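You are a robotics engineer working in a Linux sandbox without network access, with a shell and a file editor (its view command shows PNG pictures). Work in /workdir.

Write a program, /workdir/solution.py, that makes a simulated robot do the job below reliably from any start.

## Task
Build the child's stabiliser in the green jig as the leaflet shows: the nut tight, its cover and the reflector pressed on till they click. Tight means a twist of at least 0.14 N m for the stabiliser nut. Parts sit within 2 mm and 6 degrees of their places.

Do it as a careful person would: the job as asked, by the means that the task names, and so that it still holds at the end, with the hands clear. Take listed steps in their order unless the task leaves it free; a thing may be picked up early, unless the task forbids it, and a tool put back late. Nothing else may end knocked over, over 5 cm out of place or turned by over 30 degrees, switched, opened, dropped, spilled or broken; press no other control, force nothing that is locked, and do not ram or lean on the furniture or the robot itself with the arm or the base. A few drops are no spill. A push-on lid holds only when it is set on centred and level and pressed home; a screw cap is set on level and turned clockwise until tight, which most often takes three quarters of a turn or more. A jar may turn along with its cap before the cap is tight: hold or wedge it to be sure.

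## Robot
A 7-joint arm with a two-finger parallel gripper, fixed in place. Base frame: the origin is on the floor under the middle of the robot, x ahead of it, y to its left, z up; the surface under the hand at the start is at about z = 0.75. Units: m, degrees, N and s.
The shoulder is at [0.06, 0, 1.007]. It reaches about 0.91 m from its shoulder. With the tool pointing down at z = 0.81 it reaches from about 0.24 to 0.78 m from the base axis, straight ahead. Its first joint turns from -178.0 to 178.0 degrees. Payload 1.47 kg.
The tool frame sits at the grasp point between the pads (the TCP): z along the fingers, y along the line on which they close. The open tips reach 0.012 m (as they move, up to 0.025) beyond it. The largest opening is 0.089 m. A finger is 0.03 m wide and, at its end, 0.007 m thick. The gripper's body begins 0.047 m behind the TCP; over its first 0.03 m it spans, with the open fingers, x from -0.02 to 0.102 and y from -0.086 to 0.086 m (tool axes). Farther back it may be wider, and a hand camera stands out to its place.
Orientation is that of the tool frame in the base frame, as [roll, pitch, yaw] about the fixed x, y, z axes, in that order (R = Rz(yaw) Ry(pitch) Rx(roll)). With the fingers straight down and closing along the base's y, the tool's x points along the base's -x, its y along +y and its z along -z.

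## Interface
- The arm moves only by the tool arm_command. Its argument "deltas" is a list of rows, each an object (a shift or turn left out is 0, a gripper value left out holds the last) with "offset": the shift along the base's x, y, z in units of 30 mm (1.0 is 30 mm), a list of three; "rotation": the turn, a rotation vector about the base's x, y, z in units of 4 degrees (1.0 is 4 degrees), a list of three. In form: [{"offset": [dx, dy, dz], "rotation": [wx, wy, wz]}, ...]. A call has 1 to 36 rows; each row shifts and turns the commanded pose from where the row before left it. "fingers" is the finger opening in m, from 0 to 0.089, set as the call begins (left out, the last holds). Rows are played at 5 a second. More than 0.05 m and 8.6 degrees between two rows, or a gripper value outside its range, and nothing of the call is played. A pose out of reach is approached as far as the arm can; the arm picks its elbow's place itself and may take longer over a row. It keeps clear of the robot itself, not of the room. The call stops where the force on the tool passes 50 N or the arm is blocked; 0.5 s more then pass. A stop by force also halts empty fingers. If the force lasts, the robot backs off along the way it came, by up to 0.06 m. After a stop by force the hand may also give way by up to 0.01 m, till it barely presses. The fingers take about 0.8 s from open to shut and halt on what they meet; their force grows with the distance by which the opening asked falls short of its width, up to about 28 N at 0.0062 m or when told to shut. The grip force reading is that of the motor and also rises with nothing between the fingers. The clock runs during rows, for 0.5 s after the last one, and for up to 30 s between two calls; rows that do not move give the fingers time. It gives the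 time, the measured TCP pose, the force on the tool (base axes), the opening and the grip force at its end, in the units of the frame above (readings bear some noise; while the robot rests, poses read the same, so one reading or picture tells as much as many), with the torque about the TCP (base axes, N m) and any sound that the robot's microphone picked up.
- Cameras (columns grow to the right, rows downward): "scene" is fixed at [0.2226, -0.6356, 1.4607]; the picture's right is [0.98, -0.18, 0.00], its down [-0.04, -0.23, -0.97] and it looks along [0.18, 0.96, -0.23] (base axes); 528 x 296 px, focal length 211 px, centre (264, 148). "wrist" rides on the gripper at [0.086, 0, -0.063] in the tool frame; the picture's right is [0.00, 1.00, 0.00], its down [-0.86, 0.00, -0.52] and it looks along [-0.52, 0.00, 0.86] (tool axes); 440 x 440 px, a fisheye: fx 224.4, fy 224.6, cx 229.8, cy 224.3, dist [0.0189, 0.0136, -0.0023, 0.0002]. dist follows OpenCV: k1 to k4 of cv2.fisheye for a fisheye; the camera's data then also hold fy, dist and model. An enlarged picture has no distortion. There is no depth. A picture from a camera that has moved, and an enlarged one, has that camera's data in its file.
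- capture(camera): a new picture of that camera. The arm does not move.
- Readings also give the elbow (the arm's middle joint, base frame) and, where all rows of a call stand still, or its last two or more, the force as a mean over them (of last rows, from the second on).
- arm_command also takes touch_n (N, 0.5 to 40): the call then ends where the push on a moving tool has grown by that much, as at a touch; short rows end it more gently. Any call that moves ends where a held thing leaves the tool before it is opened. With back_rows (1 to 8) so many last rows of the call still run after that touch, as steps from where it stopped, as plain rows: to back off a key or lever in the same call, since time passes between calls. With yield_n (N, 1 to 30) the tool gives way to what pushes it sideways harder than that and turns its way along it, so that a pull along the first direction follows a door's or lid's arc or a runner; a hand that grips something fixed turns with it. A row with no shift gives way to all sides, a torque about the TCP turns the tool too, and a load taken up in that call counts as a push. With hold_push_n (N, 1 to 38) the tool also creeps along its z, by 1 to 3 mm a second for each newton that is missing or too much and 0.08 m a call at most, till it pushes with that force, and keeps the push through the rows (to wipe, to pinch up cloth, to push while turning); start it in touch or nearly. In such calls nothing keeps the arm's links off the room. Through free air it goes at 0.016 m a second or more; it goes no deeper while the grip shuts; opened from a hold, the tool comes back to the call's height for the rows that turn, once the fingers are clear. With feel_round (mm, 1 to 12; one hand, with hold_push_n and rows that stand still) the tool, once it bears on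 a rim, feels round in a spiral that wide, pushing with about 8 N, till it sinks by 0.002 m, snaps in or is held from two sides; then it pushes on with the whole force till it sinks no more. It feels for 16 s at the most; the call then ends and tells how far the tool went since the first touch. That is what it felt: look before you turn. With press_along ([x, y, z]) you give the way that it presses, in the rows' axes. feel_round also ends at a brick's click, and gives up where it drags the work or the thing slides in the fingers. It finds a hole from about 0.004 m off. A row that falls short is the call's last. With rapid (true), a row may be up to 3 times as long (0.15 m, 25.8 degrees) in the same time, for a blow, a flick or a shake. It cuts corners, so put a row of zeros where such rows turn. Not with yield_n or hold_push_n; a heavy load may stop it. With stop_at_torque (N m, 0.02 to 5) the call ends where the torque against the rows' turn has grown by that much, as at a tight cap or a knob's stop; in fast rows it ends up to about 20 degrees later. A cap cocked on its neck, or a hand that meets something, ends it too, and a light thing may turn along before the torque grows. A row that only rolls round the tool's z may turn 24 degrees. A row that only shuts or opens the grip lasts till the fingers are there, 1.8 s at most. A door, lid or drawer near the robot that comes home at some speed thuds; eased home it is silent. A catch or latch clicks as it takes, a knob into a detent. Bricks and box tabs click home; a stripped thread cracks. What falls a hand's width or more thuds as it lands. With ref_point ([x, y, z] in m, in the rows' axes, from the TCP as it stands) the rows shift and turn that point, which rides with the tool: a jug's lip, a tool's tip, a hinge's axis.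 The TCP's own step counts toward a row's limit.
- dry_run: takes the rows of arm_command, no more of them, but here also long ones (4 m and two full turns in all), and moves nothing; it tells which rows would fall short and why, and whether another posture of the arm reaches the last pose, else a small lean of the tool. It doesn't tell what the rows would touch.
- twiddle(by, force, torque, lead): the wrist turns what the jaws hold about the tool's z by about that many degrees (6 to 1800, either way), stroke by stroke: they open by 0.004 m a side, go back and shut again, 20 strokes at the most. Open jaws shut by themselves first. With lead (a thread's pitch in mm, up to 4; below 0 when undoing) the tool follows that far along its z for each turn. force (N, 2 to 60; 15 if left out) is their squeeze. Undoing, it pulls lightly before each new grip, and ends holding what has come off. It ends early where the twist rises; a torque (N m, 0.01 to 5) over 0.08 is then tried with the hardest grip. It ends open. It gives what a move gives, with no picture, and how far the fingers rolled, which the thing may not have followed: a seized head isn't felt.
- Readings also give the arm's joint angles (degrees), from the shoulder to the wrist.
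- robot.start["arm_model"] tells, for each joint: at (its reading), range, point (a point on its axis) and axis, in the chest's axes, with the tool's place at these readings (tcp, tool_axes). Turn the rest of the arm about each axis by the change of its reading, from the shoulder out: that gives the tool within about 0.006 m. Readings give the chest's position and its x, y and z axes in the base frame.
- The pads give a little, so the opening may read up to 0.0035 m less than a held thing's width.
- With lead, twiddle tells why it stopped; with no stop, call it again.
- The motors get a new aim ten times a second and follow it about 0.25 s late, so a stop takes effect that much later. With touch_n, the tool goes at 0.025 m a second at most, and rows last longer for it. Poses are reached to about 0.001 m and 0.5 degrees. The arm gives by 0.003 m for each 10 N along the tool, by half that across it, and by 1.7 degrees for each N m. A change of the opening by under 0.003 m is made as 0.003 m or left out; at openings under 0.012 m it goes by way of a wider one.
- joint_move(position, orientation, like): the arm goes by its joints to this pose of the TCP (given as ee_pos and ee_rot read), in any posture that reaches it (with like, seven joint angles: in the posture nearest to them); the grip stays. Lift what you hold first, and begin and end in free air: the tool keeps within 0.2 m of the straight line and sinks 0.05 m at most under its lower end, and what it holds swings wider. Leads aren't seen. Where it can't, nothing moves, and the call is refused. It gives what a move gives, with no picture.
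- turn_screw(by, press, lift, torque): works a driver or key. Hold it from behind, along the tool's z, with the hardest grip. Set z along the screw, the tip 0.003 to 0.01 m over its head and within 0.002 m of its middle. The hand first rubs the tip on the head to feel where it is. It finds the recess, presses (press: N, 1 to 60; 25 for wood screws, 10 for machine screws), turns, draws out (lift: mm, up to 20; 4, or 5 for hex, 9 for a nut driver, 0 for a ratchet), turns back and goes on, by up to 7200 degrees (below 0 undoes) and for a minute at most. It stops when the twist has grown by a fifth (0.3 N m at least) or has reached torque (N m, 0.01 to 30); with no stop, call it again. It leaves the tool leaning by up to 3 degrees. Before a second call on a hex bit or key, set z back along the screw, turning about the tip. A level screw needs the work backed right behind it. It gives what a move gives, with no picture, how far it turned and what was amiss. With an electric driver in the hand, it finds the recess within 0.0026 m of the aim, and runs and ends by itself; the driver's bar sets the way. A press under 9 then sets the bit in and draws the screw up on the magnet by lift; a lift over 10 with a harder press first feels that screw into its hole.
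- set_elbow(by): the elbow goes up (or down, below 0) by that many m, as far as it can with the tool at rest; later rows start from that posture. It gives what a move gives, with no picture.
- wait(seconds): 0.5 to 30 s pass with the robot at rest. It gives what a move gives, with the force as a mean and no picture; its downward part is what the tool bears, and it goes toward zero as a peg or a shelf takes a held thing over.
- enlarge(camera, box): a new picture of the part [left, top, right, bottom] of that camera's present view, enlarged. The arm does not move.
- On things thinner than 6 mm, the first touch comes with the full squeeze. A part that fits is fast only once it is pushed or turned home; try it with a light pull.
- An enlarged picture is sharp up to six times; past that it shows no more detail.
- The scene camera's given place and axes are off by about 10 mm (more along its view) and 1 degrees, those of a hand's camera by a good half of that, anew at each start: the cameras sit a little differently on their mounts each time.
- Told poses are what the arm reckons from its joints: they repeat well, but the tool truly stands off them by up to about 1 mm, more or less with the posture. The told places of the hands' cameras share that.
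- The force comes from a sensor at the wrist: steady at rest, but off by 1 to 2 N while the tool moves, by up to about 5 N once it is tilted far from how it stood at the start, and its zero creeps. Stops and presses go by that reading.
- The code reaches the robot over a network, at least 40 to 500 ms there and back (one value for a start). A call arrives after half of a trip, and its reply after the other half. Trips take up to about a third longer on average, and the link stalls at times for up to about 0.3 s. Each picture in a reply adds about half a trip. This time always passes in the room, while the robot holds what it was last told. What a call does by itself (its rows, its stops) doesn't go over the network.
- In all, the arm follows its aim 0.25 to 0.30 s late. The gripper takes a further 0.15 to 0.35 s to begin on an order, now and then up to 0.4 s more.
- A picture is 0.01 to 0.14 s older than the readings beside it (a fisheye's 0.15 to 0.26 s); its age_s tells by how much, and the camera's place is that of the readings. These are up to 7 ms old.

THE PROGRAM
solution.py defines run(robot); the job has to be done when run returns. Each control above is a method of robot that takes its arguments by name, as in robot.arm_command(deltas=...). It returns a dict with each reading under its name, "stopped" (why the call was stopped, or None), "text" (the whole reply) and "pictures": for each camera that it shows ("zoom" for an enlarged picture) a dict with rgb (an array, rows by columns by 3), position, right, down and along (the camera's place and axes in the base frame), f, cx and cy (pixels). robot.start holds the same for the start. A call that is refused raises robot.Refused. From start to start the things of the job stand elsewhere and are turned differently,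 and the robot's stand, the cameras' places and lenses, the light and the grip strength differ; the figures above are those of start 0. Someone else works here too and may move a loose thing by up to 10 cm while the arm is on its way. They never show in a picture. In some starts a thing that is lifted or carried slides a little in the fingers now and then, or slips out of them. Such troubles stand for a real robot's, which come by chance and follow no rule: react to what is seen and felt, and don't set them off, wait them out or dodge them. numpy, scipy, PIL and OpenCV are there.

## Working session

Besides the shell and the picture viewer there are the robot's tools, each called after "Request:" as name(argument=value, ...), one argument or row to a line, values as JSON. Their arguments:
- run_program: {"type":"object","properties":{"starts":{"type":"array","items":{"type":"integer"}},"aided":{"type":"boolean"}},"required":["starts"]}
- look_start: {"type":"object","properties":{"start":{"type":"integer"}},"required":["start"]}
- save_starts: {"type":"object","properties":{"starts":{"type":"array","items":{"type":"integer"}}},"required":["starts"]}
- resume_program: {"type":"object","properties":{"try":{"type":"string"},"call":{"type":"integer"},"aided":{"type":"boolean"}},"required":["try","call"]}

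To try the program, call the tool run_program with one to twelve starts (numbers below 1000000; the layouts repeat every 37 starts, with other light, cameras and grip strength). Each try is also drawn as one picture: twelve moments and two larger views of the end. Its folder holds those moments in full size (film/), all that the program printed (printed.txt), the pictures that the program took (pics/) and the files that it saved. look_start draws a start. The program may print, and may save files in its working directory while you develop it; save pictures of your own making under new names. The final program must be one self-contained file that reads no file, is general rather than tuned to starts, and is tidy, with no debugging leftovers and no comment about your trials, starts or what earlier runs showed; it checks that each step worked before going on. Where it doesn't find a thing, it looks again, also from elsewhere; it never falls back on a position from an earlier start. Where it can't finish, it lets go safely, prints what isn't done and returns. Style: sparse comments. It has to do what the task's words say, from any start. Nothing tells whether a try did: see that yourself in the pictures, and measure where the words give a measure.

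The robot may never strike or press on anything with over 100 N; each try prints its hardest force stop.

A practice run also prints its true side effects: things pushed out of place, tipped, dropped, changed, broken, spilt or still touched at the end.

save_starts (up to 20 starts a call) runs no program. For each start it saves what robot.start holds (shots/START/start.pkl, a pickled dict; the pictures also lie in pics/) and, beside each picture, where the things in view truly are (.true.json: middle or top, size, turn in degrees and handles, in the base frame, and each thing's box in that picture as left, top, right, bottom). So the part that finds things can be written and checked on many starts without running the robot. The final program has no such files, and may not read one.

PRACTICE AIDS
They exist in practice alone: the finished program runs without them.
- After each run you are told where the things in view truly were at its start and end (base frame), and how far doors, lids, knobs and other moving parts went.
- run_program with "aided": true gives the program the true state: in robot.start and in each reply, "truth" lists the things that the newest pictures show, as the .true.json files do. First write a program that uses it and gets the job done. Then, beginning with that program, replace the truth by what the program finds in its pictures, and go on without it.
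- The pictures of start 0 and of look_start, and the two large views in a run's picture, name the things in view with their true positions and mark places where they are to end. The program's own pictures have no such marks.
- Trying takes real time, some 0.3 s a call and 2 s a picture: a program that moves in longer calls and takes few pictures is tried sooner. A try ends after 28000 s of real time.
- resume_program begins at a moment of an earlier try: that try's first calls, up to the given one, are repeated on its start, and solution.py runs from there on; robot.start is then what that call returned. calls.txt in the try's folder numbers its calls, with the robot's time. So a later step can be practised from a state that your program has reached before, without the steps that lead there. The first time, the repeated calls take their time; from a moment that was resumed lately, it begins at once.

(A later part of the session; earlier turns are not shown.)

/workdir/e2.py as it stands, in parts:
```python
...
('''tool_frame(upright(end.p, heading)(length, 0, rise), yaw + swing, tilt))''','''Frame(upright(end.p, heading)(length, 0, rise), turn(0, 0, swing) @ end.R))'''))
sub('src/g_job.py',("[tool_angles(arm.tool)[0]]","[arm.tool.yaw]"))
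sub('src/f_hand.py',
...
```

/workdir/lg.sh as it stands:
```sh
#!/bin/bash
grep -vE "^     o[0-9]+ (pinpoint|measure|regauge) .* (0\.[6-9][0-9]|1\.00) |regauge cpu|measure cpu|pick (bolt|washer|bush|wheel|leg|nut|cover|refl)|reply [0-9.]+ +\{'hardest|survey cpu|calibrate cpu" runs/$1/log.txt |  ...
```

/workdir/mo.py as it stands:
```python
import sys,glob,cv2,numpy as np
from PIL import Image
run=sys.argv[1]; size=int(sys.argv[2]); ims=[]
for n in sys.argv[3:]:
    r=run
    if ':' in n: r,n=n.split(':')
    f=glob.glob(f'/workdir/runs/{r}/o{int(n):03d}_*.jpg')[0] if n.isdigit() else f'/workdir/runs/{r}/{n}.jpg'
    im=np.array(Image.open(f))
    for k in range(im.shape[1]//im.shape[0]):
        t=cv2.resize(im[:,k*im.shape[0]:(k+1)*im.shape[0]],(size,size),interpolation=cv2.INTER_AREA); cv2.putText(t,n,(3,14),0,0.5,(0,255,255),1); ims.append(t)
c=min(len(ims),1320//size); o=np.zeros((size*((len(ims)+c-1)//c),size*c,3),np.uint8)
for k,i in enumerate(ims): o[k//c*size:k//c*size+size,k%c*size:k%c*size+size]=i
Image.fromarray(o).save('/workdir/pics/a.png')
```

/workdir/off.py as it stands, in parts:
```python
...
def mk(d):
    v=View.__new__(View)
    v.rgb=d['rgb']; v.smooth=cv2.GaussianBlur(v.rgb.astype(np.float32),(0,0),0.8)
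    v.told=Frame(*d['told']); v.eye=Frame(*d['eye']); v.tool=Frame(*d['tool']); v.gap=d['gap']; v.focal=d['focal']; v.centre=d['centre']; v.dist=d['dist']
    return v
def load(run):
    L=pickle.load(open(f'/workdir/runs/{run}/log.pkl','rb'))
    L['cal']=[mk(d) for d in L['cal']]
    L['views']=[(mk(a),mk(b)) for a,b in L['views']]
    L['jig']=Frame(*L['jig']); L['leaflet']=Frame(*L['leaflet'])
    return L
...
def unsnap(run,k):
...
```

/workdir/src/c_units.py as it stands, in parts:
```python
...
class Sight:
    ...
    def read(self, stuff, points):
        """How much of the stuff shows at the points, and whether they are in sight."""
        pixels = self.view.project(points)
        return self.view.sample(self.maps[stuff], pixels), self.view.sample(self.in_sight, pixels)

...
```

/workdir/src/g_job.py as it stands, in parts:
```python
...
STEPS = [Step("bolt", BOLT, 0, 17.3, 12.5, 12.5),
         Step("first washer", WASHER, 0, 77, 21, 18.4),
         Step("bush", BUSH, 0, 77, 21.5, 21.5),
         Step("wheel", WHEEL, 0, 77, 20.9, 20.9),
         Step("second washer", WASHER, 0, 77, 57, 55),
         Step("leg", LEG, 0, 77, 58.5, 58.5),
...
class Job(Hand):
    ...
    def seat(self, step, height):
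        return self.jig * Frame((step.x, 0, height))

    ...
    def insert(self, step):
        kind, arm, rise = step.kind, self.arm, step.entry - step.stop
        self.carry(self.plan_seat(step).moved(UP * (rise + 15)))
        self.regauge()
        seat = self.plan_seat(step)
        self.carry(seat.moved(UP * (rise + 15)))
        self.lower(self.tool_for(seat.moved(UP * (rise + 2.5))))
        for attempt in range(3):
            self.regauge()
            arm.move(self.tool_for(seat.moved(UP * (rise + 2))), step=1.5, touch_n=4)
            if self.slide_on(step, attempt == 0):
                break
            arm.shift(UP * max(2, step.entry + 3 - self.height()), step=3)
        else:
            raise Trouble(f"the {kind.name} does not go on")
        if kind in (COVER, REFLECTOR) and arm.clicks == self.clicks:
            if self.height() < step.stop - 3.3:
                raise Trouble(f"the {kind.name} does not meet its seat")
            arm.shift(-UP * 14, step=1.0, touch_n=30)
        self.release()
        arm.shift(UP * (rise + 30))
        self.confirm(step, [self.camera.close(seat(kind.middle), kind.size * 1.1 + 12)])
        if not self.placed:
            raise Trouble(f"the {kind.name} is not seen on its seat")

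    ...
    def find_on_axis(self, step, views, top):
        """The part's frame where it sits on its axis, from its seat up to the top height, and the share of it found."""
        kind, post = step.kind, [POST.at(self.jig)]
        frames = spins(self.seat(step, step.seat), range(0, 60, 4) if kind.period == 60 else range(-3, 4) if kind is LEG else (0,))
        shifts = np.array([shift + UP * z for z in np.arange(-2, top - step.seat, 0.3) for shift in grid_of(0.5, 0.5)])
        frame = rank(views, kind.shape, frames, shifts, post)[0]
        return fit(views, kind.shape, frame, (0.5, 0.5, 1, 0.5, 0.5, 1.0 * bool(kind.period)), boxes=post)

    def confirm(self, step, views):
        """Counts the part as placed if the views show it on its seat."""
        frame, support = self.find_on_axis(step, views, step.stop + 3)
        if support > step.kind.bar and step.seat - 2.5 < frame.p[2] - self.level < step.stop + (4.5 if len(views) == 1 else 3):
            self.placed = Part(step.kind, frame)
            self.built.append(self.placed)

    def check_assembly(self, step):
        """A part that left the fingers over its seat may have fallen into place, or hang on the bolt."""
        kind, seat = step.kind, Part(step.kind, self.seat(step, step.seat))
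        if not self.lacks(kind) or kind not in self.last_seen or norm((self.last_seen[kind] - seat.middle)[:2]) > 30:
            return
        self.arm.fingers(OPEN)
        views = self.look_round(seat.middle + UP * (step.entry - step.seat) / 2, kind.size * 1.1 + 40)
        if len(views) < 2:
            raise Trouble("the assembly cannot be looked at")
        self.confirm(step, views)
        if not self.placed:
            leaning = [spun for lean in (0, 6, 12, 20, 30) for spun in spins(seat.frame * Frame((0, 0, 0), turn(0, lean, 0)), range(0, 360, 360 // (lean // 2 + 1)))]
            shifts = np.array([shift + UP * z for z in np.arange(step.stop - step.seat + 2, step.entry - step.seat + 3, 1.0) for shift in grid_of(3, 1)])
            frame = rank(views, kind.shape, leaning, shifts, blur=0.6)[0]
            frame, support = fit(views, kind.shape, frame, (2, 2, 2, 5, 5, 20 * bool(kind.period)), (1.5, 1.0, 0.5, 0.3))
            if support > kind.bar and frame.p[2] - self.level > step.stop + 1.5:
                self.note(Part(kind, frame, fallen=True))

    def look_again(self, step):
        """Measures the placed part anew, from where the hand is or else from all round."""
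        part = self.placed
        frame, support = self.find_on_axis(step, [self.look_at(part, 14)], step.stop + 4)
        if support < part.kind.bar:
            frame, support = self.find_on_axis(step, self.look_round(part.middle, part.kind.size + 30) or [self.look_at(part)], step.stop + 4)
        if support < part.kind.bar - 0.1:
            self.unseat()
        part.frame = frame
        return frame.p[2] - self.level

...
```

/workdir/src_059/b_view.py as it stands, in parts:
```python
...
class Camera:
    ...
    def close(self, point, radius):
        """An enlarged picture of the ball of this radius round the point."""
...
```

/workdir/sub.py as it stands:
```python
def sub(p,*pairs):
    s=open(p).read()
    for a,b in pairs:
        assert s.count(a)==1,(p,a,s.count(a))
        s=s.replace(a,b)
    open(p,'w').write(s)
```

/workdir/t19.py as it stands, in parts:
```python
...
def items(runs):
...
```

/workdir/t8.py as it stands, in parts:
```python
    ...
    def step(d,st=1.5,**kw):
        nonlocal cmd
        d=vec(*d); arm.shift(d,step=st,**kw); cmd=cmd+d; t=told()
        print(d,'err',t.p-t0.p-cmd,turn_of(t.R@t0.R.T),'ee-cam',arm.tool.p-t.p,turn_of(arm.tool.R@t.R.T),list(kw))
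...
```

Request:
run_program(
  starts=[101,102,103,104,105,106,107,108],
)

```text
start 101: the program ran to its end; ended at 794 s after 297 calls; force stops 0; side effects: none; picture: runs/065_start101/film.png
truly, at the start (base frame, m): stabiliser axle bolt middle [0.717, -0.056, 0.782], turned 115.0 degrees; stabiliser washer middle [0.599, -0.222, 0.771], turned -70.0 degrees; brass wheel bush middle [0.618, 0.187, 0.767], turned 117.0 degrees; pink stabiliser wheel middle [0.701, 0.384, 0.766], turned 82.0 degrees; stabiliser washer middle [0.614, -0.264, 0.771], turned -70.0 degrees; white stabiliser leg middle [0.699, -0.213, 0.79], turned -90.0 degrees; stabiliser washer middle [0.629, -0.306, 0.771], turned -70.0 degrees; stabiliser nut middle [0.709, 0.186, 0.754], turned -54.0 degrees; black nut cover middle [0.596, 0.037, 0.759], turned 16.0 degrees; round orange reflector middle [0.591, -0.059, 0.757], turned -26.0 degrees; washer peg board middle [0.614, -0.264, 0.762], turned -70.0 degrees; leg rest middle [0.699, -0.207, 0.778], turned -90.0 degrees
truly, at the end (base frame, m): pink stabiliser wheel middle [0.67, 0.07, 0.788], turned 118.0 degrees; white stabiliser leg middle [0.67, -0.006, 0.828], turned -90.0 degrees; stabiliser washer middle [0.67, 0.07, 0.813], turned -13.0 degrees; black nut cover middle [0.67, 0.07, 0.824], turned 106.0 degrees; round orange reflector middle [0.67, 0.028, 0.814], turned -77.0 degrees; stabiliser leaflet middle [0.847, 0.01, 0.883], turned -90.0 degrees; leg rest middle [0.699, -0.207, 0.778], turned -90.0 degrees; washer peg board middle [0.614, -0.264, 0.762], turned -70.0 degrees; reflector rest middle [0.78, -0.27, 0.756], turned -90.0 degrees
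The stabiliser is built.

start 102: the program ran to its end; ended at 1611 s after 570 calls; force stops 0; side effects: none; picture: runs/065_start102/film.png
truly, at the start (base frame, m): stabiliser axle bolt middle [0.531, 0.159, 0.782], turned -100.0 degrees; stabiliser washer middle [0.604, 0.145, 0.771], turned -55.0 degrees; brass wheel bush middle [0.401, 0.416, 0.767], turned 9.0 degrees; pink stabiliser wheel middle [0.373, 0.649, 0.766], turned 91.0 degrees; stabiliser washer middle [0.63, 0.109, 0.771], turned -55.0 degrees; white stabiliser leg middle [0.707, 0.141, 0.79], turned -45.0 degrees; stabiliser washer middle [0.656, 0.072, 0.771], turned -55.0 degrees; stabiliser nut middle [0.384, 0.324, 0.754], turned -100.0 degrees; black nut cover middle [0.481, 0.22, 0.759], turned 44.0 degrees; round orange reflector middle [0.825, 0.252, 0.757], turned 146.0 degrees; washer peg board middle [0.63, 0.109, 0.762], turned -55.0 degrees
truly, at the end (base frame, m): pink stabiliser wheel middle [0.459, 0.347, 0.788], turned 111.0 degrees; stabiliser washer middle [0.459, 0.347, 0.807], turned -13.0 degrees; white stabiliser leg middle [0.514, 0.292, 0.828], turned -45.0 degrees; stabiliser washer middle [0.46, 0.347, 0.813], turned 12.0 degrees; black nut cover middle [0.46, 0.346, 0.824], turned -82.0 degrees; round orange reflector middle [0.49, 0.316, 0.814], turned -137.0 degrees; stabiliser leaflet middle [0.627, 0.429, 0.883], turned -45.0 degrees; washer peg board middle [0.63, 0.109, 0.762], turned -55.0 degrees; leg rest middle [0.703, 0.145, 0.778], turned -45.0 degrees; reflector rest middle [0.778, 0.184, 0.756], turned -45.0 degrees
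third washer: the washer is not in the fingers
reflector: the reflector is not seen on its seat
Not done: reflector (the reflector is nowhere to be seen)

start 103: the program ran to its end; ended at 804 s after 299 calls; force stops 0; side effects: none; picture: runs/065_start103/film.png
truly, at the start (base frame, m): stabiliser axle bolt middle [0.296, 0.41, 0.782], turned 29.0 degrees; stabiliser washer middle [0.498, 0.244, 0.771], turned -56.0 degrees; brass wheel bush middle [0.32, 0.783, 0.767], turned 65.0 degrees; pink stabiliser wheel middle [0.133, 0.699, 0.766], turned 50.0 degrees; stabiliser washer middle [0.523, 0.206, 0.771], turned -56.0 degrees; white stabiliser leg middle [0.556, 0.287, 0.79], turned -52.0 degrees; stabiliser washer middle [0.548, 0.169, 0.771], turned -56.0 degrees; stabiliser nut middle [0.227, 0.466, 0.754], turned 155.0 degrees; black nut cover middle [0.369, 0.348, 0.759], turned -162.0 degrees; round orange reflector middle [0.448, 0.313, 0.757], turned -127.0 degrees; washer peg board middle [0.523, 0.206, 0.762], turned -56.0 degrees; leg rest middle [0.553, 0.292, 0.778], turned -52.0 degrees; stabiliser leaflet middle [0.486, 0.57, 0.883], turned -45.0 degrees; reflector rest middle [0.636, 0.325, 0.756], turned -45.0 degrees
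truly, at the end (base frame, m): pink stabiliser wheel middle [0.319, 0.488, 0.788], turned 41.0 degrees; stabiliser washer middle [0.318, 0.488, 0.807], turned -13.0 degrees; white stabiliser leg middle [0.372, 0.434, 0.828], turned -45.0 degrees; stabiliser washer middle [0.318, 0.488, 0.813], turned -9.0 degrees; black nut cover middle [0.318, 0.488, 0.824], turned 149.0 degrees; round orange reflector middle [0.348, 0.458, 0.814], turned -62.0 degrees; stabiliser leaflet middle [0.486, 0.57, 0.883], turned -45.0 degrees; leg rest middle [0.553, 0.292, 0.778], turned -52.0 degrees; washer peg board middle [0.523, 0.206, 0.762], turned -56.0 degrees; reflector rest middle [0.636, 0.325, 0.756], turned -45.0 degrees
The stabiliser is built.

start 104: the program ran to its end; ended at 825 s after 322 calls; force stops 0; side effects: none; picture: runs/065_start104/film.png
truly, at the start (base frame, m): stabiliser axle bolt middle [0.361, 0.739, 0.782], turned -62.0 degrees; stabiliser washer middle [0.5, 0.225, 0.771], turned -50.0 degrees; brass wheel bush middle [0.306, 0.392, 0.767], turned 46.0 degrees; pink stabiliser wheel middle [0.191, 0.593, 0.766], turned -41.0 degrees; stabiliser washer middle [0.529, 0.191, 0.771], turned -50.0 degrees; white stabiliser leg middle [0.591, 0.24, 0.79], turned -43.0 degrees; stabiliser washer middle [0.558, 0.156, 0.771], turned -50.0 degrees; black nut cover middle [0.308, 0.53, 0.759], turned 62.0 degrees; round orange reflector middle [0.339, 0.355, 0.757], turned 112.0 degrees; washer peg board middle [0.529, 0.191, 0.762], turned -50.0 degrees; leg rest middle [0.587, 0.244, 0.778], turned -43.0 degrees; reflector rest middle [0.672, 0.29, 0.756], turned -45.0 degrees; hand brush middle [0.778, 0.212, 0.789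], turned 50.0 degrees
truly, at the end (base frame, m): pink stabiliser wheel middle [0.353, 0.452, 0.788], turned -49.0 degrees; stabiliser washer middle [0.354, 0.453, 0.807], turned -15.0 degrees; white stabiliser leg middle [0.408, 0.398, 0.828], turned -45.0 degrees; stabiliser washer middle [0.354, 0.452, 0.813], turned 5.0 degrees; black nut cover middle [0.354, 0.452, 0.824], turned 64.0 degrees; round orange reflector middle [0.384, 0.422, 0.814], turned -171.0 degrees; stabiliser leaflet middle [0.521, 0.535, 0.883], turned -45.0 degrees; washer peg board middle [0.529, 0.19, 0.762], turned -50.0 degrees; leg rest middle [0.587, 0.244, 0.778], turned -43.0 degrees; reflector rest middle [0.672, 0.29, 0.756], turned -45.0 degrees; hand brush middle [0.778, 0.212, 0.789], turned 50.0 degrees
nut: the nut is no longer where it was
The stabiliser is built.

start 105: the program ran to its end; ended at 800 s after 303 calls; force stops 0; side effects: none; picture: runs/065_start105/film.png
truly, at the start (base frame, m): stabiliser axle bolt middle [0.239, 0.399, 0.782], turned 86.0 degrees; stabiliser washer middle [0.49, 0.163, 0.771], turned -55.0 degrees; brass wheel bush middle [0.322, 0.36, 0.767], turned 2.0 degrees; pink stabiliser wheel middle [0.155, 0.65, 0.766], turned 75.0 degrees; stabiliser washer middle [0.516, 0.126, 0.771], turned -55.0 degrees; white stabiliser leg middle [0.592, 0.169, 0.79], turned -50.0 degrees; stabiliser washer middle [0.542, 0.089, 0.771], turned -55.0 degrees; stabiliser nut middle [0.232, 0.495, 0.754], turned -99.0 degrees; black nut cover middle [0.143, 0.469, 0.759], turned 128.0 degrees; round orange reflector middle [0.64, 0.23, 0.757], turned -12.0 degrees; washer peg board middle [0.516, 0.126, 0.762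], turned -55.0 degrees; leg rest middle [0.588, 0.173, 0.778], turned -50.0 degrees
truly, at the end (base frame, m): pink stabiliser wheel middle [0.354, 0.382, 0.788], turned 66.0 degrees; stabiliser washer middle [0.353, 0.382, 0.807], turned -14.0 degrees; white stabiliser leg middle [0.408, 0.328, 0.828], turned -45.0 degrees; stabiliser washer middle [0.353, 0.381, 0.813], turned -2.0 degrees; black nut cover middle [0.354, 0.382, 0.824], turned 123.0 degrees; round orange reflector middle [0.384, 0.352, 0.814], turned -36.0 degrees; stabiliser leaflet middle [0.521, 0.464, 0.883], turned -45.0 degrees; washer peg board middle [0.516, 0.126, 0.762], turned -55.0 degrees; leg rest middle [0.588, 0.173, 0.778], turned -50.0 degrees; reflector rest middle [0.675, 0.216, 0.756], turned -45.0 degrees; hand brush middle [0.778, 0.142, 0.789], turned 50.0 degrees
The stabiliser is built.

start 106: the program ran to its end; ended at 852 s after 345 calls; force stops 0; side effects: none; picture: runs/065_start106/film.png
truly, at the start (base frame, m): stabiliser axle bolt middle [0.437, 0.264, 0.782], turned -4.0 degrees; brass wheel bush middle [0.27, 0.529, 0.767], turned -63.0 degrees; pink stabiliser wheel middle [0.329, 0.648, 0.766], turned -129.0 degrees; white stabiliser leg middle [0.679, 0.166, 0.79], turned -41.0 degrees; stabiliser nut middle [0.236, 0.577, 0.754], turned -24.0 degrees; black nut cover middle [0.287, 0.405, 0.759], turned 21.0 degrees; round orange reflector middle [0.432, 0.324, 0.758], turned 63.0 degrees; stabiliser leaflet middle [0.592, 0.464, 0.883], turned -45.0 degrees; washer peg board middle [0.565, 0.162, 0.762], turned -32.0 degrees
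truly, at the end (base frame, m): pink stabiliser wheel middle [0.424, 0.382, 0.788], turned -128.0 degrees; white stabiliser leg middle [0.478, 0.328, 0.828], turned -45.0 degrees; stabiliser washer middle [0.425, 0.382, 0.813], turned 15.0 degrees; black nut cover middle [0.424, 0.382, 0.824], turned 33.0 degrees; round orange reflector middle [0.454, 0.352, 0.814], turned -169.0 degrees; washer peg board middle [0.565, 0.162, 0.762], turned -32.0 degrees; stabiliser leaflet middle [0.592, 0.464, 0.883], turned -45.0 degrees; leg rest middle [0.675, 0.17, 0.778], turned -41.0 degrees; reflector rest middle [0.743, 0.219, 0.756], turned -45.0 degrees
bolt: the reflector is not where it seemed to be
nut: the move ended early
The stabiliser is built.

start 107: the program ran to its end; ended at 859 s after 297 calls; force stops 0; side effects: none; picture: runs/065_start107/film.png
truly, at the start (base frame, m): stabiliser axle bolt middle [0.249, 0.507, 0.782], turned 24.0 degrees; stabiliser washer middle [0.495, 0.24, 0.771], turned -45.0 degrees; brass wheel bush middle [0.179, 0.509, 0.767], turned -19.0 degrees; pink stabiliser wheel middle [0.254, 0.726, 0.766], turned 44.0 degrees; stabiliser washer middle [0.527, 0.208, 0.771], turned -45.0 degrees; white stabiliser leg middle [0.6, 0.225, 0.79], turned -45.0 degrees; stabiliser washer middle [0.559, 0.177, 0.771], turned -45.0 degrees; black nut cover middle [0.402, 0.313, 0.759], turned 38.0 degrees; round orange reflector middle [0.515, 0.313, 0.757], turned 118.0 degrees
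truly, at the end (base frame, m): pink stabiliser wheel middle [0.354, 0.452, 0.788], turned 85.0 degrees; stabiliser washer middle [0.354, 0.452, 0.807], turned -9.0 degrees; white stabiliser leg middle [0.408, 0.398, 0.828], turned -45.0 degrees; stabiliser washer middle [0.354, 0.452, 0.813], turned 11.0 degrees; black nut cover middle [0.354, 0.452, 0.824], turned -95.0 degrees; round orange reflector middle [0.384, 0.422, 0.814], turned 143.0 degrees; stabiliser leaflet middle [0.519, 0.505, 0.883], turned -45.0 degrees; washer peg board middle [0.528, 0.208, 0.762], turned -45.0 degrees; leg rest middle [0.596, 0.229, 0.778], turned -45.0 degrees; reflector rest middle [0.672, 0.29, 0.756], turned -45.0 degrees; hand brush middle [0.778, 0.212, 0.789], turned 50.0 degrees
The stabiliser is built.

start 108: the program ran to its end; ended at 879 s after 318 calls; force stops 0; side effects: none; picture: runs/065_start108/film.png
truly, at the start (base frame, m): stabiliser axle bolt middle [0.203, 0.531, 0.782], turned -11.0 degrees; stabiliser washer middle [0.436, 0.281, 0.771], turned -29.0 degrees; brass wheel bush middle [0.298, 0.732, 0.767], turned -83.0 degrees; pink stabiliser wheel middle [0.203, 0.791, 0.766], turned 20.0 degrees; stabiliser washer middle [0.475, 0.26, 0.771], turned -29.0 degrees; white stabiliser leg middle [0.547, 0.314, 0.79], turned -42.0 degrees; stabiliser washer middle [0.515, 0.238, 0.771], turned -29.0 degrees; stabiliser nut middle [0.2, 0.622, 0.754], turned -65.0 degrees; black nut cover middle [0.283, 0.444, 0.759], turned 78.0 degrees; round orange reflector middle [0.707, 0.349, 0.757], turned -63.0 degrees; stabiliser leaflet middle [0.486, 0.57, 0.883], turned -45.0 degrees; washer peg board middle [0.475, 0.26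, 0.762], turned -29.0 degrees; leg rest middle [0.542, 0.318, 0.778], turned -42.0 degrees; reflector rest middle [0.636, 0.325, 0.756], turned -45.0 degrees
truly, at the end (base frame, m): pink stabiliser wheel middle [0.319, 0.488, 0.788], turned 41.0 degrees; white stabiliser leg middle [0.372, 0.434, 0.828], turned -45.0 degrees; stabiliser washer middle [0.318, 0.488, 0.813], turned 18.0 degrees; black nut cover middle [0.318, 0.488, 0.824], turned 145.0 degrees; round orange reflector middle [0.348, 0.458, 0.814], turned 54.0 degrees; stabiliser leaflet middle [0.486, 0.57, 0.883], turned -45.0 degrees; washer peg board middle [0.475, 0.26, 0.762], turned -29.0 degrees; leg rest middle [0.542, 0.318, 0.778], turned -42.0 degrees; reflector rest middle [0.636, 0.325, 0.756], turned -45.0 degrees; hand brush middle [0.743, 0.248, 0.789], turned 50.0 degrees
The stabiliser is built.
```

```bash
cd /workdir; ./lg.sh 065_start102 170 | grep -vE "POSTURE|support|best_of [a-z]+ (0.[6-9]|1)|find_pose" | sed -n '/STEP third/,$p' | head -60; grep -A12 "STEP reflector" runs/065_start102/log.txt | cut -c1-150 | grep -E "regauge|pinpoint"
```

```text
STEP third washer t=466.6 s7
 plan_pick cpu 0.2 washer angles [80. 0. 0.] gap 39 room 7.7 pad [0. -0. 20.4]
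 TROUBLE in pick the washer is not in the fingers s8
[492s] seek washer
 o056 LOCATE washer guess [333.6 -54.8 0.] 0.57 [331.4 -54.3 21.6] lean 2
 plan_pick cpu 0.3 washer angles [55. 0. 0.] gap 39 room 7.2 pad [0. -0. 20.5]
[564s] insert third washer
 o063 find_on_axis washer 0.80 [-0.6 0. 62.4] lean 0 moved [-0.1 0. 0.4]
STEP nut t=593.0 s9
 plan_pick cpu 0.3 nut angles [170. 0. 0.] gap 31 room 8.0 pad [-12. -0. 21.1]
[614s] insert nut
 push 4 foot [0.1 0.9 73.7] F [-0.2 -0.7 0.3] gap 16.8
 o072 find_on_axis nut 0.94 [0.3 -0.3 72.9] lean 0 moved [0.1 -0. -0.1]
 reply 710.4 {'fingers rolled': 1150.0, 'strokes': 7} 
 o073 find_on_axis nut 1.00 [-0.7 -0.2 69.3] lean 0 moved [-0.4 -0. 0.5]
 reply 802.3 the twist at the wrist rose to the torque asked for {'fingers rolled': 1033.0, 'strokes': 8} 
 o074 find_on_axis nut 0.75 [0.3 0.3 65.6] lean 0 moved [-0.1 0. 0.]
STEP cover t=808.1 s10
 plan_pick cpu 0.7 cover angles [-100. 0. 0.] gap 40 room 8.0 pad [-9. -0. 17.9]
[831s] insert cover
 push 4 foot [0.2 0.7 66.3] F [0.2 -1. 1.4] gap 25.2
 reply 864.6 {'heard': 'snap'} 
 push 30 foot [0.7 2.4 63.2] F [-3.8 -5. 18.] gap 25.6
 o082 find_on_axis cover 1.00 [1. 0.4 64.5] lean 0 moved [-0.7 0. 0.7]
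[869s] press_home cover
STEP reflector t=871.6 s11
 plan_pick cpu 0.2 reflector angles [70. 45. 0.] gap 30 room 4.6 pad [-12. 0. 22.3]
[900s] insert reflector
 push 4 foot [42.1 0.3 61.9] F [0.4 -1.1 -0.3] gap 22.4
 reply 942.4 stopped in row 8: it sank and bears again, or is held from two sides; the commanded pose is now the measured o {'the tool went since the first touch': [0.001
 push feel foot [43.4 0.2 58.6] F [0.4 -0.3 -0.1] gap 22.4
 push 4 foot [43.3 1. 58.2] F [0.3 -0.4 -0.1] gap 22.4
 reply 948.5 {'heard': 'snap'} 
 push 30 foot [43. 1.5 56.4] F [-4.8 -4.4 22.6] gap 22.8
 o090 find_on_axis reflector 0.68 [42.9 0.5 62.3] lean 0 moved [0.4 0.5 -0.8]
 TROUBLE in insert the reflector is not seen on its seat s12
 o091 find_on_axis reflector 0.70 [42.3 -0. 58.] lean 0 moved [0.1 -0.3 -0.2]
 o092 check_assembly reflector 0.67 [42.2 -0.1 58.2] lean 0 moved [-1. -0.7 2.3]
[973s] seek reflector
 o094 LOCATE reflector guess [43.2 1.3 34.9] 0.10 [19.7 1.7 45.2] lean 10
 o095 LOCATE reflector guess [-52.1 -13. 42.1] 0.00
 o096 LOCATE reflector guess [-5.9 -24.3 34.9] 0.00
 o097 best_of reflector 0.16 [378. 45.2 0.] lean 0 moved [-0.2 -0. -0.1]
 TROUBLE in measure the reflector is not where it seemed to be s13
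 o098 best_of reflector 0.12 [260.1 37.8 -0.] lean 0 moved [0.1 0.1 0.]
 TROUBLE in measure the reflector is not where it seemed to be s14
[1166s] seek reflector
 o099 LOCATE reflector guess [265.5 37. 0.] 0.00
 o100 LOCATE reflector guess [157.6 -25.6 8.] 0.01 [155.2 -27.5 8.4] lean 85
 o101 LOCATE reflector guess [9.4 -24.4 34.9] 0.00
 o102 LOCATE reflector guess [381. 33.6 0.] 0.00
 o103 LOCATE reflector guess [-341.1 -125.7 0.] 0.00
 o104 best_of reflector 0.15 [379.1 45. 0.] lean 0 moved [0.1 -0. -0.]
 TROUBLE in measure the reflector is not where it seemed to be s15
 o105 best_of reflector 0.11 [259.4 21.4 -0.] lean 0 moved [-0.1 -0.3 -0.]
 TROUBLE in measure the reflector is not where it seemed to be s16
[1420s] seek reflector
 o106 LOCATE reflector guess [265.5 22. 0.] 0.00
 o107 LOCATE reflector guess [156.4 -25.7 8.] 0.00 [152.3 -25.8 13.6] lean 117
 o108 LOCATE reflector guess [-6.3 -23.6 34.9] 0.00
     o085 pinpoint reflector 0.86 [324.5 191.6   0.1] lean 0 moved [-0.  -0.1  0.1]
     o087 regauge reflector 0.94 [324.9 191.7   0. ] lean 0 moved [-0.1 -0.1 -0.1]
  regauge cpu 0.1  gap 22.4
     o088 regauge reflector 0.96 [41.8 -0.2 77. ] lean 0 moved [-0. -0.  0.]
  regauge cpu 0.1  gap 22.4
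```

```bash
cd /workdir && for r in 104 106; do echo == $r; ./lg.sh 065_start$r 170 | grep -vE "POSTURE|support|best_of [a-z]+ (0.[6-9]|1)|find_pose" | grep -B5 -A5 TROUBLE; done; for r in 101 102 103 104 105 106 107 108; do grep -c "torque asked" runs/065_start$r/log.txt | tr '\n' ' '; grep "^END" runs/065_start$r/log.txt | cut -c1-6; done
```

```text
== 104
STEP nut t=459.8 s8
 plan_pick cpu 0.1 nut angles [155. 0. 0.] gap 31 room 8.0 pad [0. -0. 21.1]
 o061 pinpoint nut 0.45 [-339.2 -41. 1.] lean 0 moved [-0.1 -0.6 -0.8]
 o063 pinpoint nut 0.45 [-339.2 -41.1 2.7] lean 0 moved [0. -0. 7.5]
 o064 pinpoint nut 0.00 [-341.7 -34.7 0.2] lean 0 moved [0. 0. 0.]
 TROUBLE in pick the nut is no longer where it was s9
[470s] seek nut
 o067 LOCATE nut guess [-411.8 -17. 0.] 0.71 [-411. -16.6 3.7] lean 1
 plan_pick cpu 0.5 nut angles [149. 10. 0.] gap 31 room 8.0 pad [-9. -0. 22.1]
[528s] insert nut
 push 4 foot [0.1 0.4 74.] F [0. 0.1 0.4] gap 16.8
== 106
STEP bolt t=112.6 s1
 o005 best_of reflector 0.56 [47.3 -37.5 0.1] lean 0 moved [-0.1 0.1 -0.1]
 o006 best_of reflector 0.45 [45.9 -38. -0.1] lean 0 moved [0.6 -0.6 0.2]
 TROUBLE in measure the reflector is not where it seemed to be s2
 TROUBLE in pick the reflector is not where it seemed to be 
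[117s] seek reflector
 o008 LOCATE reflector guess [45. -38. 0.] 0.54 [46.8 -35.2 8.1] lean 30
 plan_pick cpu 0.1 reflector angles [45. 0. 0.] gap 37 room 3.3 pad [12. 0. 22.1]
 o010 pinpoint reflector 0.57 [46.9 -30.8 1.1] lean 30 moved [-0.3 0.1 0.6]
[181s] put_down
--
 o069 find_on_axis washer 0.74 [-0.9 0.2 61.8] lean 0 moved [0.2 0.2 -0.2]
STEP nut t=499.9 s9
 plan_pick cpu 0.1 nut angles [125. 0. 0.] gap 31 room 8.0 pad [0. -0. 21.1]
[517s] insert nut
 reply 520.4 stopped in row 6: the held thing left the tool; the commanded pose is now the measured one {} 
 TROUBLE in insert the move ended early s10
[524s] seek nut
 o076 LOCATE nut guess [-230.5 1. 0.] 0.61 [-229.8 1.7 3.7] lean 2
 plan_pick cpu 0.1 nut angles [71. 0. 0.] gap 31 room 8.0 pad [0. -0. 21.2]
[579s] insert nut
 push 4 foot [0.1 -0.2 73.] F [0. 0.2 0.5] gap 16.7
1 END 2
1 END 2
1 END 2
1 END 2
1 END 2
1 END 2
1 END 2
1 END 2
```

```bash
cd /workdir && python3 mo.py 065_start102 440 90 91 end 88 89 92; grep -h "find_on_axis reflector" runs/0[5-6]*/log.txt | awk '{print $4}' | sort | tr '\n' ' '; echo; grep -h "find_on_axis cover" runs/0[5-6]*/log.txt | awk '{print $4}' | sort | tr '\n' ' '
```

```text
0.67 0.68 0.70 0.79 0.80 0.81 0.83 0.83 0.84 0.85 0.85 0.86 0.87 0.87 0.87 0.87 0.88 0.88 0.88 0.88 0.89 0.91 0.91 0.91 0.91 0.93 0.93 
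0.41 0.98 0.98 0.99 0.99 0.99 0.99 0.99 0.99 1.00 1.00 1.00 1.00 1.00 1.00 1.00 1.00 1.00 1.00 1.00 1.00 1.00 1.00 1.00 
```

View /workdir/pics/a.png

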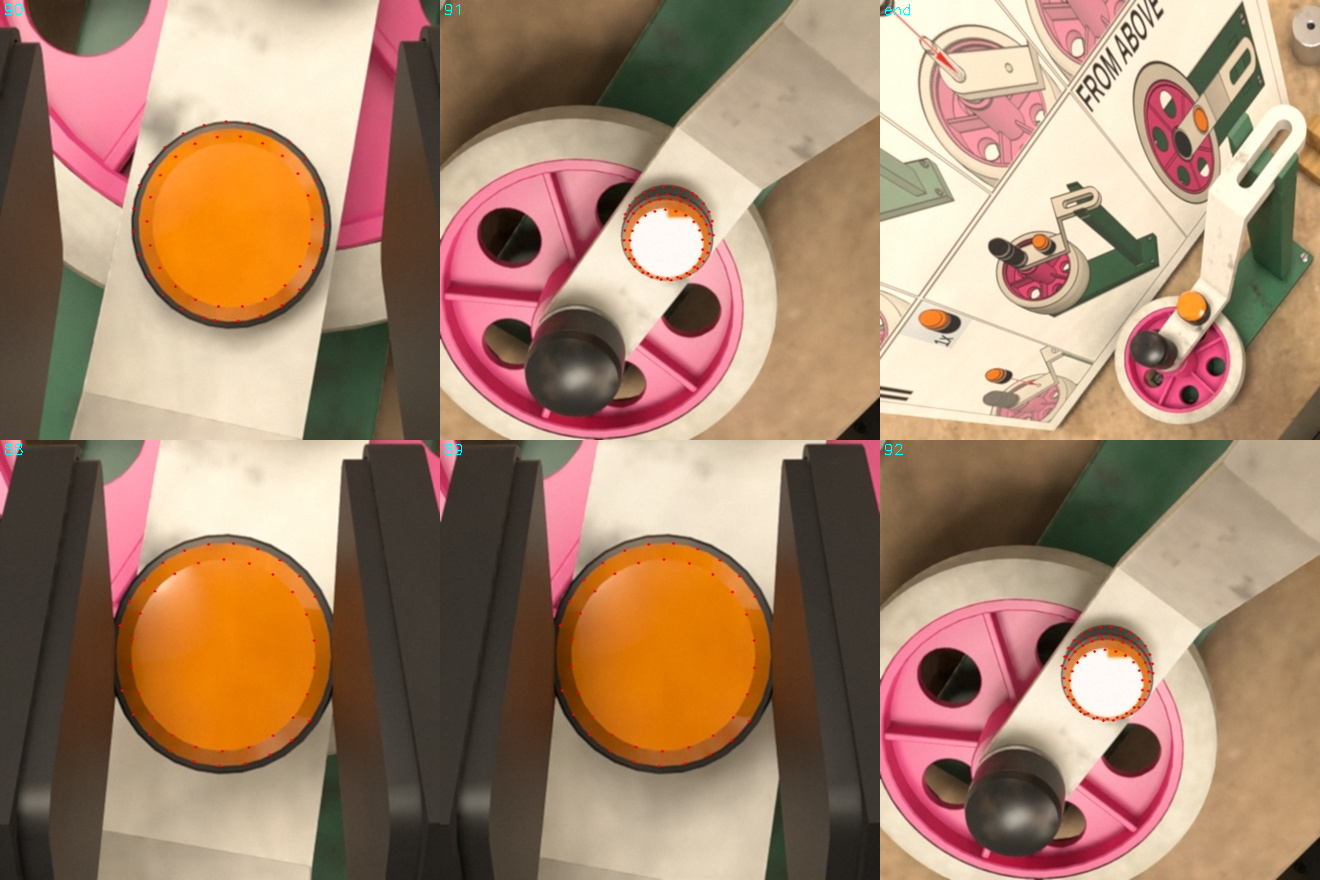

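```bash
cd /workdir && for k in bolt washer bush wheel leg nut cover reflector; do echo -n "$k: "; grep -h "find_on_axis $k" runs/0[4-6]*/log.txt | awk '{print $4}' | sort | awk '{a[NR]=$1} END{for(i=1;i<=NR&&i<=22;i++) printf "%s ",a[i]; print "... n="NR, "med",a[int(NR/2)]}'; done; for k in bolt washer bush wheel leg nut cover reflector; do echo -n "regauge $k: "; grep -h " regauge $k" runs/0[5-6]*/log.txt | awk '{print $4}' | sort | awk '{a[NR]=$1} END{for(i=1;i<=NR&&i<=12;i++) printf "%s ",a[i]; print "... n="NR, "med",a[int(NR/2)]}'; done
```

```text
bolt: 0.27 0.28 0.79 0.83 0.83 0.83 0.84 0.84 0.84 0.85 0.85 0.86 0.86 0.86 0.86 0.87 0.87 0.88 0.88 0.88 0.89 0.89 ... n=39 med 0.88
washer: 0.21 0.22 0.22 0.24 0.24 0.59 0.60 0.61 0.62 0.62 0.62 0.62 0.62 0.63 0.64 0.64 0.64 0.64 0.65 0.66 0.67 0.67 ... n=114 med 0.74
bush: 0.65 0.69 0.70 0.70 0.71 0.71 0.71 0.71 0.71 0.71 0.72 0.72 0.72 0.72 0.73 0.73 0.74 0.74 0.74 0.74 0.74 0.75 ... n=36 med 0.74
wheel: 0.73 0.74 0.74 0.74 0.74 0.75 0.76 0.76 0.76 0.77 0.77 0.77 0.77 0.78 0.78 0.78 0.78 0.78 0.78 0.78 0.79 0.79 ... n=35 med 0.78
leg: 0.22 0.23 0.64 0.65 0.67 0.67 0.68 0.70 0.70 0.71 0.72 0.72 0.72 0.75 0.75 0.76 0.76 0.77 0.79 0.79 0.81 0.81 ... n=40 med 0.79
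nut: 0.34 0.36 0.67 0.68 0.70 0.70 0.71 0.71 0.72 0.72 0.72 0.72 0.72 0.72 0.73 0.73 0.73 0.74 0.74 0.74 0.75 0.75 ... n=106 med 0.91
cover: 0.41 0.98 0.98 0.98 0.99 0.99 0.99 0.99 0.99 0.99 0.99 0.99 0.99 0.99 1.00 1.00 1.00 1.00 1.00 1.00 1.00 1.00 ... n=35 med 1.00
reflector: 0.08 0.67 0.68 0.70 0.77 0.79 0.80 0.80 0.81 0.81 0.83 0.83 0.83 0.84 0.84 0.85 0.85 0.85 0.85 0.86 0.87 0.87 ... n=38 med 0.85
regauge bolt: 0.21 0.25 0.26 0.41 0.57 0.62 0.63 0.64 0.65 0.67 0.69 0.69 ... n=78 med 0.85
regauge washer: 0.81 0.81 0.81 0.82 0.82 0.82 0.82 0.83 0.83 0.84 0.84 0.84 ... n=224 med 0.94
regauge bush: 0.44 0.44 0.54 0.58 0.83 0.84 0.90 0.91 0.91 0.92 0.93 0.93 ... n=72 med 0.96
regauge wheel: 0.77 0.78 0.79 0.81 0.82 0.83 0.84 0.85 0.85 0.85 0.85 0.86 ... n=68 med 0.89
regauge leg: 0.57 0.66 0.67 0.70 0.73 0.74 0.75 0.75 0.77 0.77 0.78 0.79 ... n=84 med 0.91
regauge nut: 0.78 0.79 0.84 0.84 0.85 0.85 0.86 0.87 0.87 0.88 0.88 0.88 ... n=74 med 0.97
regauge cover: 0.52 0.56 0.57 0.62 0.79 0.83 0.87 0.87 0.89 0.91 0.91 0.91 ... n=75 med 0.99
regauge reflector: 0.63 0.79 0.81 0.82 0.82 0.82 0.82 0.83 0.84 0.84 0.84 0.85 ... n=69 med 0.89
```

```bash
cd /workdir && cat > t68.py <<'E'
from off import *
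import os
res={}
for r in [x for x in sorted(os.listdir('runs')) if x.startswith(('065','052'))]:
    s=unsnap(r,2); fs=sorted(glob.glob(f'runs/{r}/o*_find_on_axis_*.jpg')); seen=[]
    for f in fs:
        k=int(os.path.basename(f)[1:4]); kind=os.path.basename(f).split('_')[1]
        v=mk(pickle.load(open(f'runs/{r}/v{k:03d}.pkl','rb'))[0])
        nxt={'bolt':1,'wheel':4,'leg':6}.get(kind)
        if nxt: res.setdefault(nxt,[]).append(round(s.find_on_axis(STEPS[nxt],[v],STEPS[nxt].stop+3)[1],2))
for k,v in res.items(): print(STEPS[k].name,v)
E
python3 t68.py
```

```text
first washer [np.float32(0.2), np.float32(0.2), np.float32(0.19), np.float32(0.21), np.float32(0.19), np.float32(0.23), np.float32(0.17), np.float32(0.21), np.float32(0.19), np.float32(0.18), np.float32(0.23)]
second washer [np.float32(0.23), np.float32(0.19), np.float32(0.22), np.float32(0.21), np.float32(0.17), np.float32(0.23), np.float32(0.23), np.float32(0.23), np.float32(0.18), np.float32(0.23), np.float32(0.21)]
third washer [np.float32(0.42), np.float32(0.41), np.float32(0.36), np.float32(0.4), np.float32(0.45), np.float32(0.41), np.float32(0.37), np.float32(0.42), np.float32(0.34), np.float32(0.5), np.float32(0.43)]
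```

```bash
cd /workdir && python3 - <<'E'
from sub import sub
sub('src/g_job.py',
('''        self.confirm(step, [self.camera.close(seat(kind.middle), kind.size * 1.1 + 12)])
''','''        self.confirm(step, [self.camera.close(seat(kind.middle), kind.size * 1.1 + 12)], True)
'''),
('''    def confirm(self, step, views):
        """Counts the part as placed if the views show it on its seat."""
        frame, support = self.find_on_axis(step, views, step.stop + 3)
        if support > step.kind.bar and step.seat - 2.5 < frame.p[2] - self.level < step.stop + (4.5 if len(views) == 1 else 3):
''','''    def confirm(self, step, views, felt):
        """Counts the part as placed if the views show it on its seat; less need show if it was felt or heard to get there."""
        frame, support = self.find_on_axis(step, views, step.stop + 3)
        if support > step.kind.bar * (0.8 if felt else 1) and step.seat - 2.5 < frame.p[2] - self.level < step.stop + (5.5 if felt else 3):
'''),
('''        self.confirm(step, views)
''','''        self.confirm(step, views, self.arm.clicks > self.clicks)
'''),
('''        if support < part.kind.bar - 0.1:''','''        if support < 0.8 * part.kind.bar:'''))
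E
sed -n 1,95p src/b_view.py; cat src/[a-g]_*.py > /tmp/final.py; python3 -m pyflakes /tmp/final.py; python3 - <<'E'
import ast,re
src=open('/tmp/final.py').read(); t=ast.parse(src)
names=[n.name for n in ast.walk(t) if isinstance(n,(ast.FunctionDef,ast.ClassDef))]+[x.id for n in t.body if isinstance(n,ast.Assign) for tt in n.targets for x in ast.walk(tt) if isinstance(x,ast.Name)]
attrs={n.attr for n in ast.walk(t) if isinstance(n,ast.Attribute) and isinstance(n.ctx,ast.Store)}
print([n for n in set(names)|attrs if len(re.findall(r'\b'+n+r'\b',src))<2])
print(max(map(len,src.split('\n'))), sum(len(l)>140 for l in src.split('\n')))
E
```

```text
# ---------------------------------------------------------------- pictures

class View:
    """A picture from the hand camera, whose told place is corrected by the mount error."""

    def __init__(self, picture, tool, gap, error):
        self.rgb = picture["rgb"]
        self.smooth = cv2.GaussianBlur(self.rgb.astype(np.float32), (0, 0), 0.8)
        u, _, v = np.linalg.svd(np.c_[picture["right"], picture["down"], picture["along"]])
        self.told = Frame(vec(*picture["position"]) * 1000, u @ v)
        self.focal = vec(picture["f"], picture.get("fy", picture["f"]))
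        self.centre = vec(picture["cx"], picture["cy"]) - 0.5
        self.dist = picture.get("dist")
        self.tool, self.gap = tool, gap
        self.eye = self.told * error

    def project(self, points, eye=None):
        d = (eye or self.eye).local(points)
        if self.dist is None:
            return d[..., :2] / np.maximum(d[..., 2:], 1e-3) * self.focal + self.centre
        r = norm(d[..., :2])[..., None] + 1e-9
        t = np.arctan2(r, d[..., 2:])
        return d[..., :2] / r * t * np.polyval([*self.dist[::-1], 1], t * t) * self.focal + self.centre

    def sample(self, image, pixels):
        flat = pixels.reshape(-1, pixels.shape[-2], 2).astype(np.float32)
        values = cv2.remap(image, flat, None, cv2.INTER_LINEAR, borderMode=cv2.BORDER_REPLICATE)
        return values.reshape(pixels.shape[:-1] + image.shape[2:])

    def shows(self, points, boxes=(), margin=1.0):
        pixels = self.project(points)
        seen = ((pixels > 3) & (pixels < vec(*self.rgb.shape[1::-1]) - 4)).all(-1)
        if self.dist is not None:
            seen &= norm(pixels - self.centre) < 225
        for box in finger_boxes(round(self.gap))[:3] + finger_boxes(round(self.gap), -1)[:3] + HAND_BODY[:1]:
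            seen &= ~box.at(self.tool).hides(self.eye.p, points, margin)
        for box in boxes:
            seen &= ~box.hides(self.eye.p, points)
        return seen

    def scale(self, point):
        """Pixels to the millimetre at this point."""
        return self.focal[0] / (norm(point - self.eye.p) if self.dist is not None else self.eye.local(point)[2])

    def slopes(self, blur):
        brightness = self.smooth.mean(2, keepdims=True) + 60
        dx, dy = (cv2.Sobel(self.smooth, cv2.CV_32F, *order) / 8 * 150 / brightness for order in ((1, 0), (0, 1)))
        return cv2.GaussianBlur(np.dstack([(dx * dx).sum(2), (dx * dy).sum(2), (dy * dy).sum(2)]), (0, 0), blur)

    def ray(self, pixels):
        """The directions of an enlarged picture's pixels."""
        flat = (pixels - self.centre) / self.focal
        return np.concatenate([flat, np.ones_like(flat[..., :1])], -1) @ self.eye.R.T

    def steps_across(self, points, tangents, reach):
        """The picture's colour steps along the outline's normals, out to reach pixels."""
        pixels = self.project(points)
        along = self.project(points + 0.1 * tangents) - pixels
        along /= norm(along)[:, None] + 1e-9
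        across = along[:, ::-1] * (1, -1)
        offsets = np.arange(-np.ceil(reach) - 1.5, np.ceil(reach) + 2, 0.5)
        lines = pixels[:, None] + offsets[:, None] * across[:, None]
        colour = sum(self.sample(self.smooth, lines + k * along[:, None]) for k in (-1.5, 0, 1.5)) / 3
        steps = norm(colour[:, 2:] - colour[:, :-2]) * 150 / (colour[:, 1:-1].mean(2) + 60)
        return pixels, across, offsets[1:-1], steps

    def edges(self, points, tangents, reach):
        """The nearest strong edge across each point: its pixel, normal and weight."""
        reach = max(2.0, reach * self.scale(points.mean(0)))
        pixels, across, offsets, steps = self.steps_across(points, tangents, reach)
        mid = steps[:, 1:-1]
        peak = (mid >= steps[:, 2:]) & (mid >= steps[:, :-2])
        k = np.argmax(peak * np.sqrt(mid) * np.exp(-0.5 * (offsets[1:-1] / reach) ** 2), 1)
        row = np.arange(len(k))
        a, b, c = steps[row, k], steps[row, k + 1], steps[row, k + 2]
        offset = offsets[k + 1] + 0.25 * (a - c) / np.minimum(a - 2 * b + c, -1e-6)
        return pixels + offset[:, None] * across, across, peak[row, k] * np.clip((b - 2) / 6, 0, 1)

    def outline(self, shape, frame, boxes=()):
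        edges = shape(frame.local(self.eye.p))
        return edges[self.shows(frame(edges[:, :3]), boxes)]


def rank(views, shape, frames, shifts, boxes=(), blur=0.0, bar=None):
    """Scores the frames, each with the shift that lays the shape on the most edges. With a bar, each
    point of the outline adds what it scores over that, so that a fuller outline counts for more."""
    scores = np.zeros((len(frames), len(shifts)))
    for view in views:
        tensor = view.slopes(max(1.0, blur * view.scale(frames[0].p)))
        for score, frame in zip(scores, frames):
            edges = view.outline(shape, frame, boxes)
            if len(edges) < 12:
                continue
            points = frame(edges[:, :3])
            along = view.project(points + 0.1 * edges[:, 3:] @ frame.R.T) - view.project(points)
['__mul__', 'run', '__call__']
165 20
python3.13: No module named pyflakes
```

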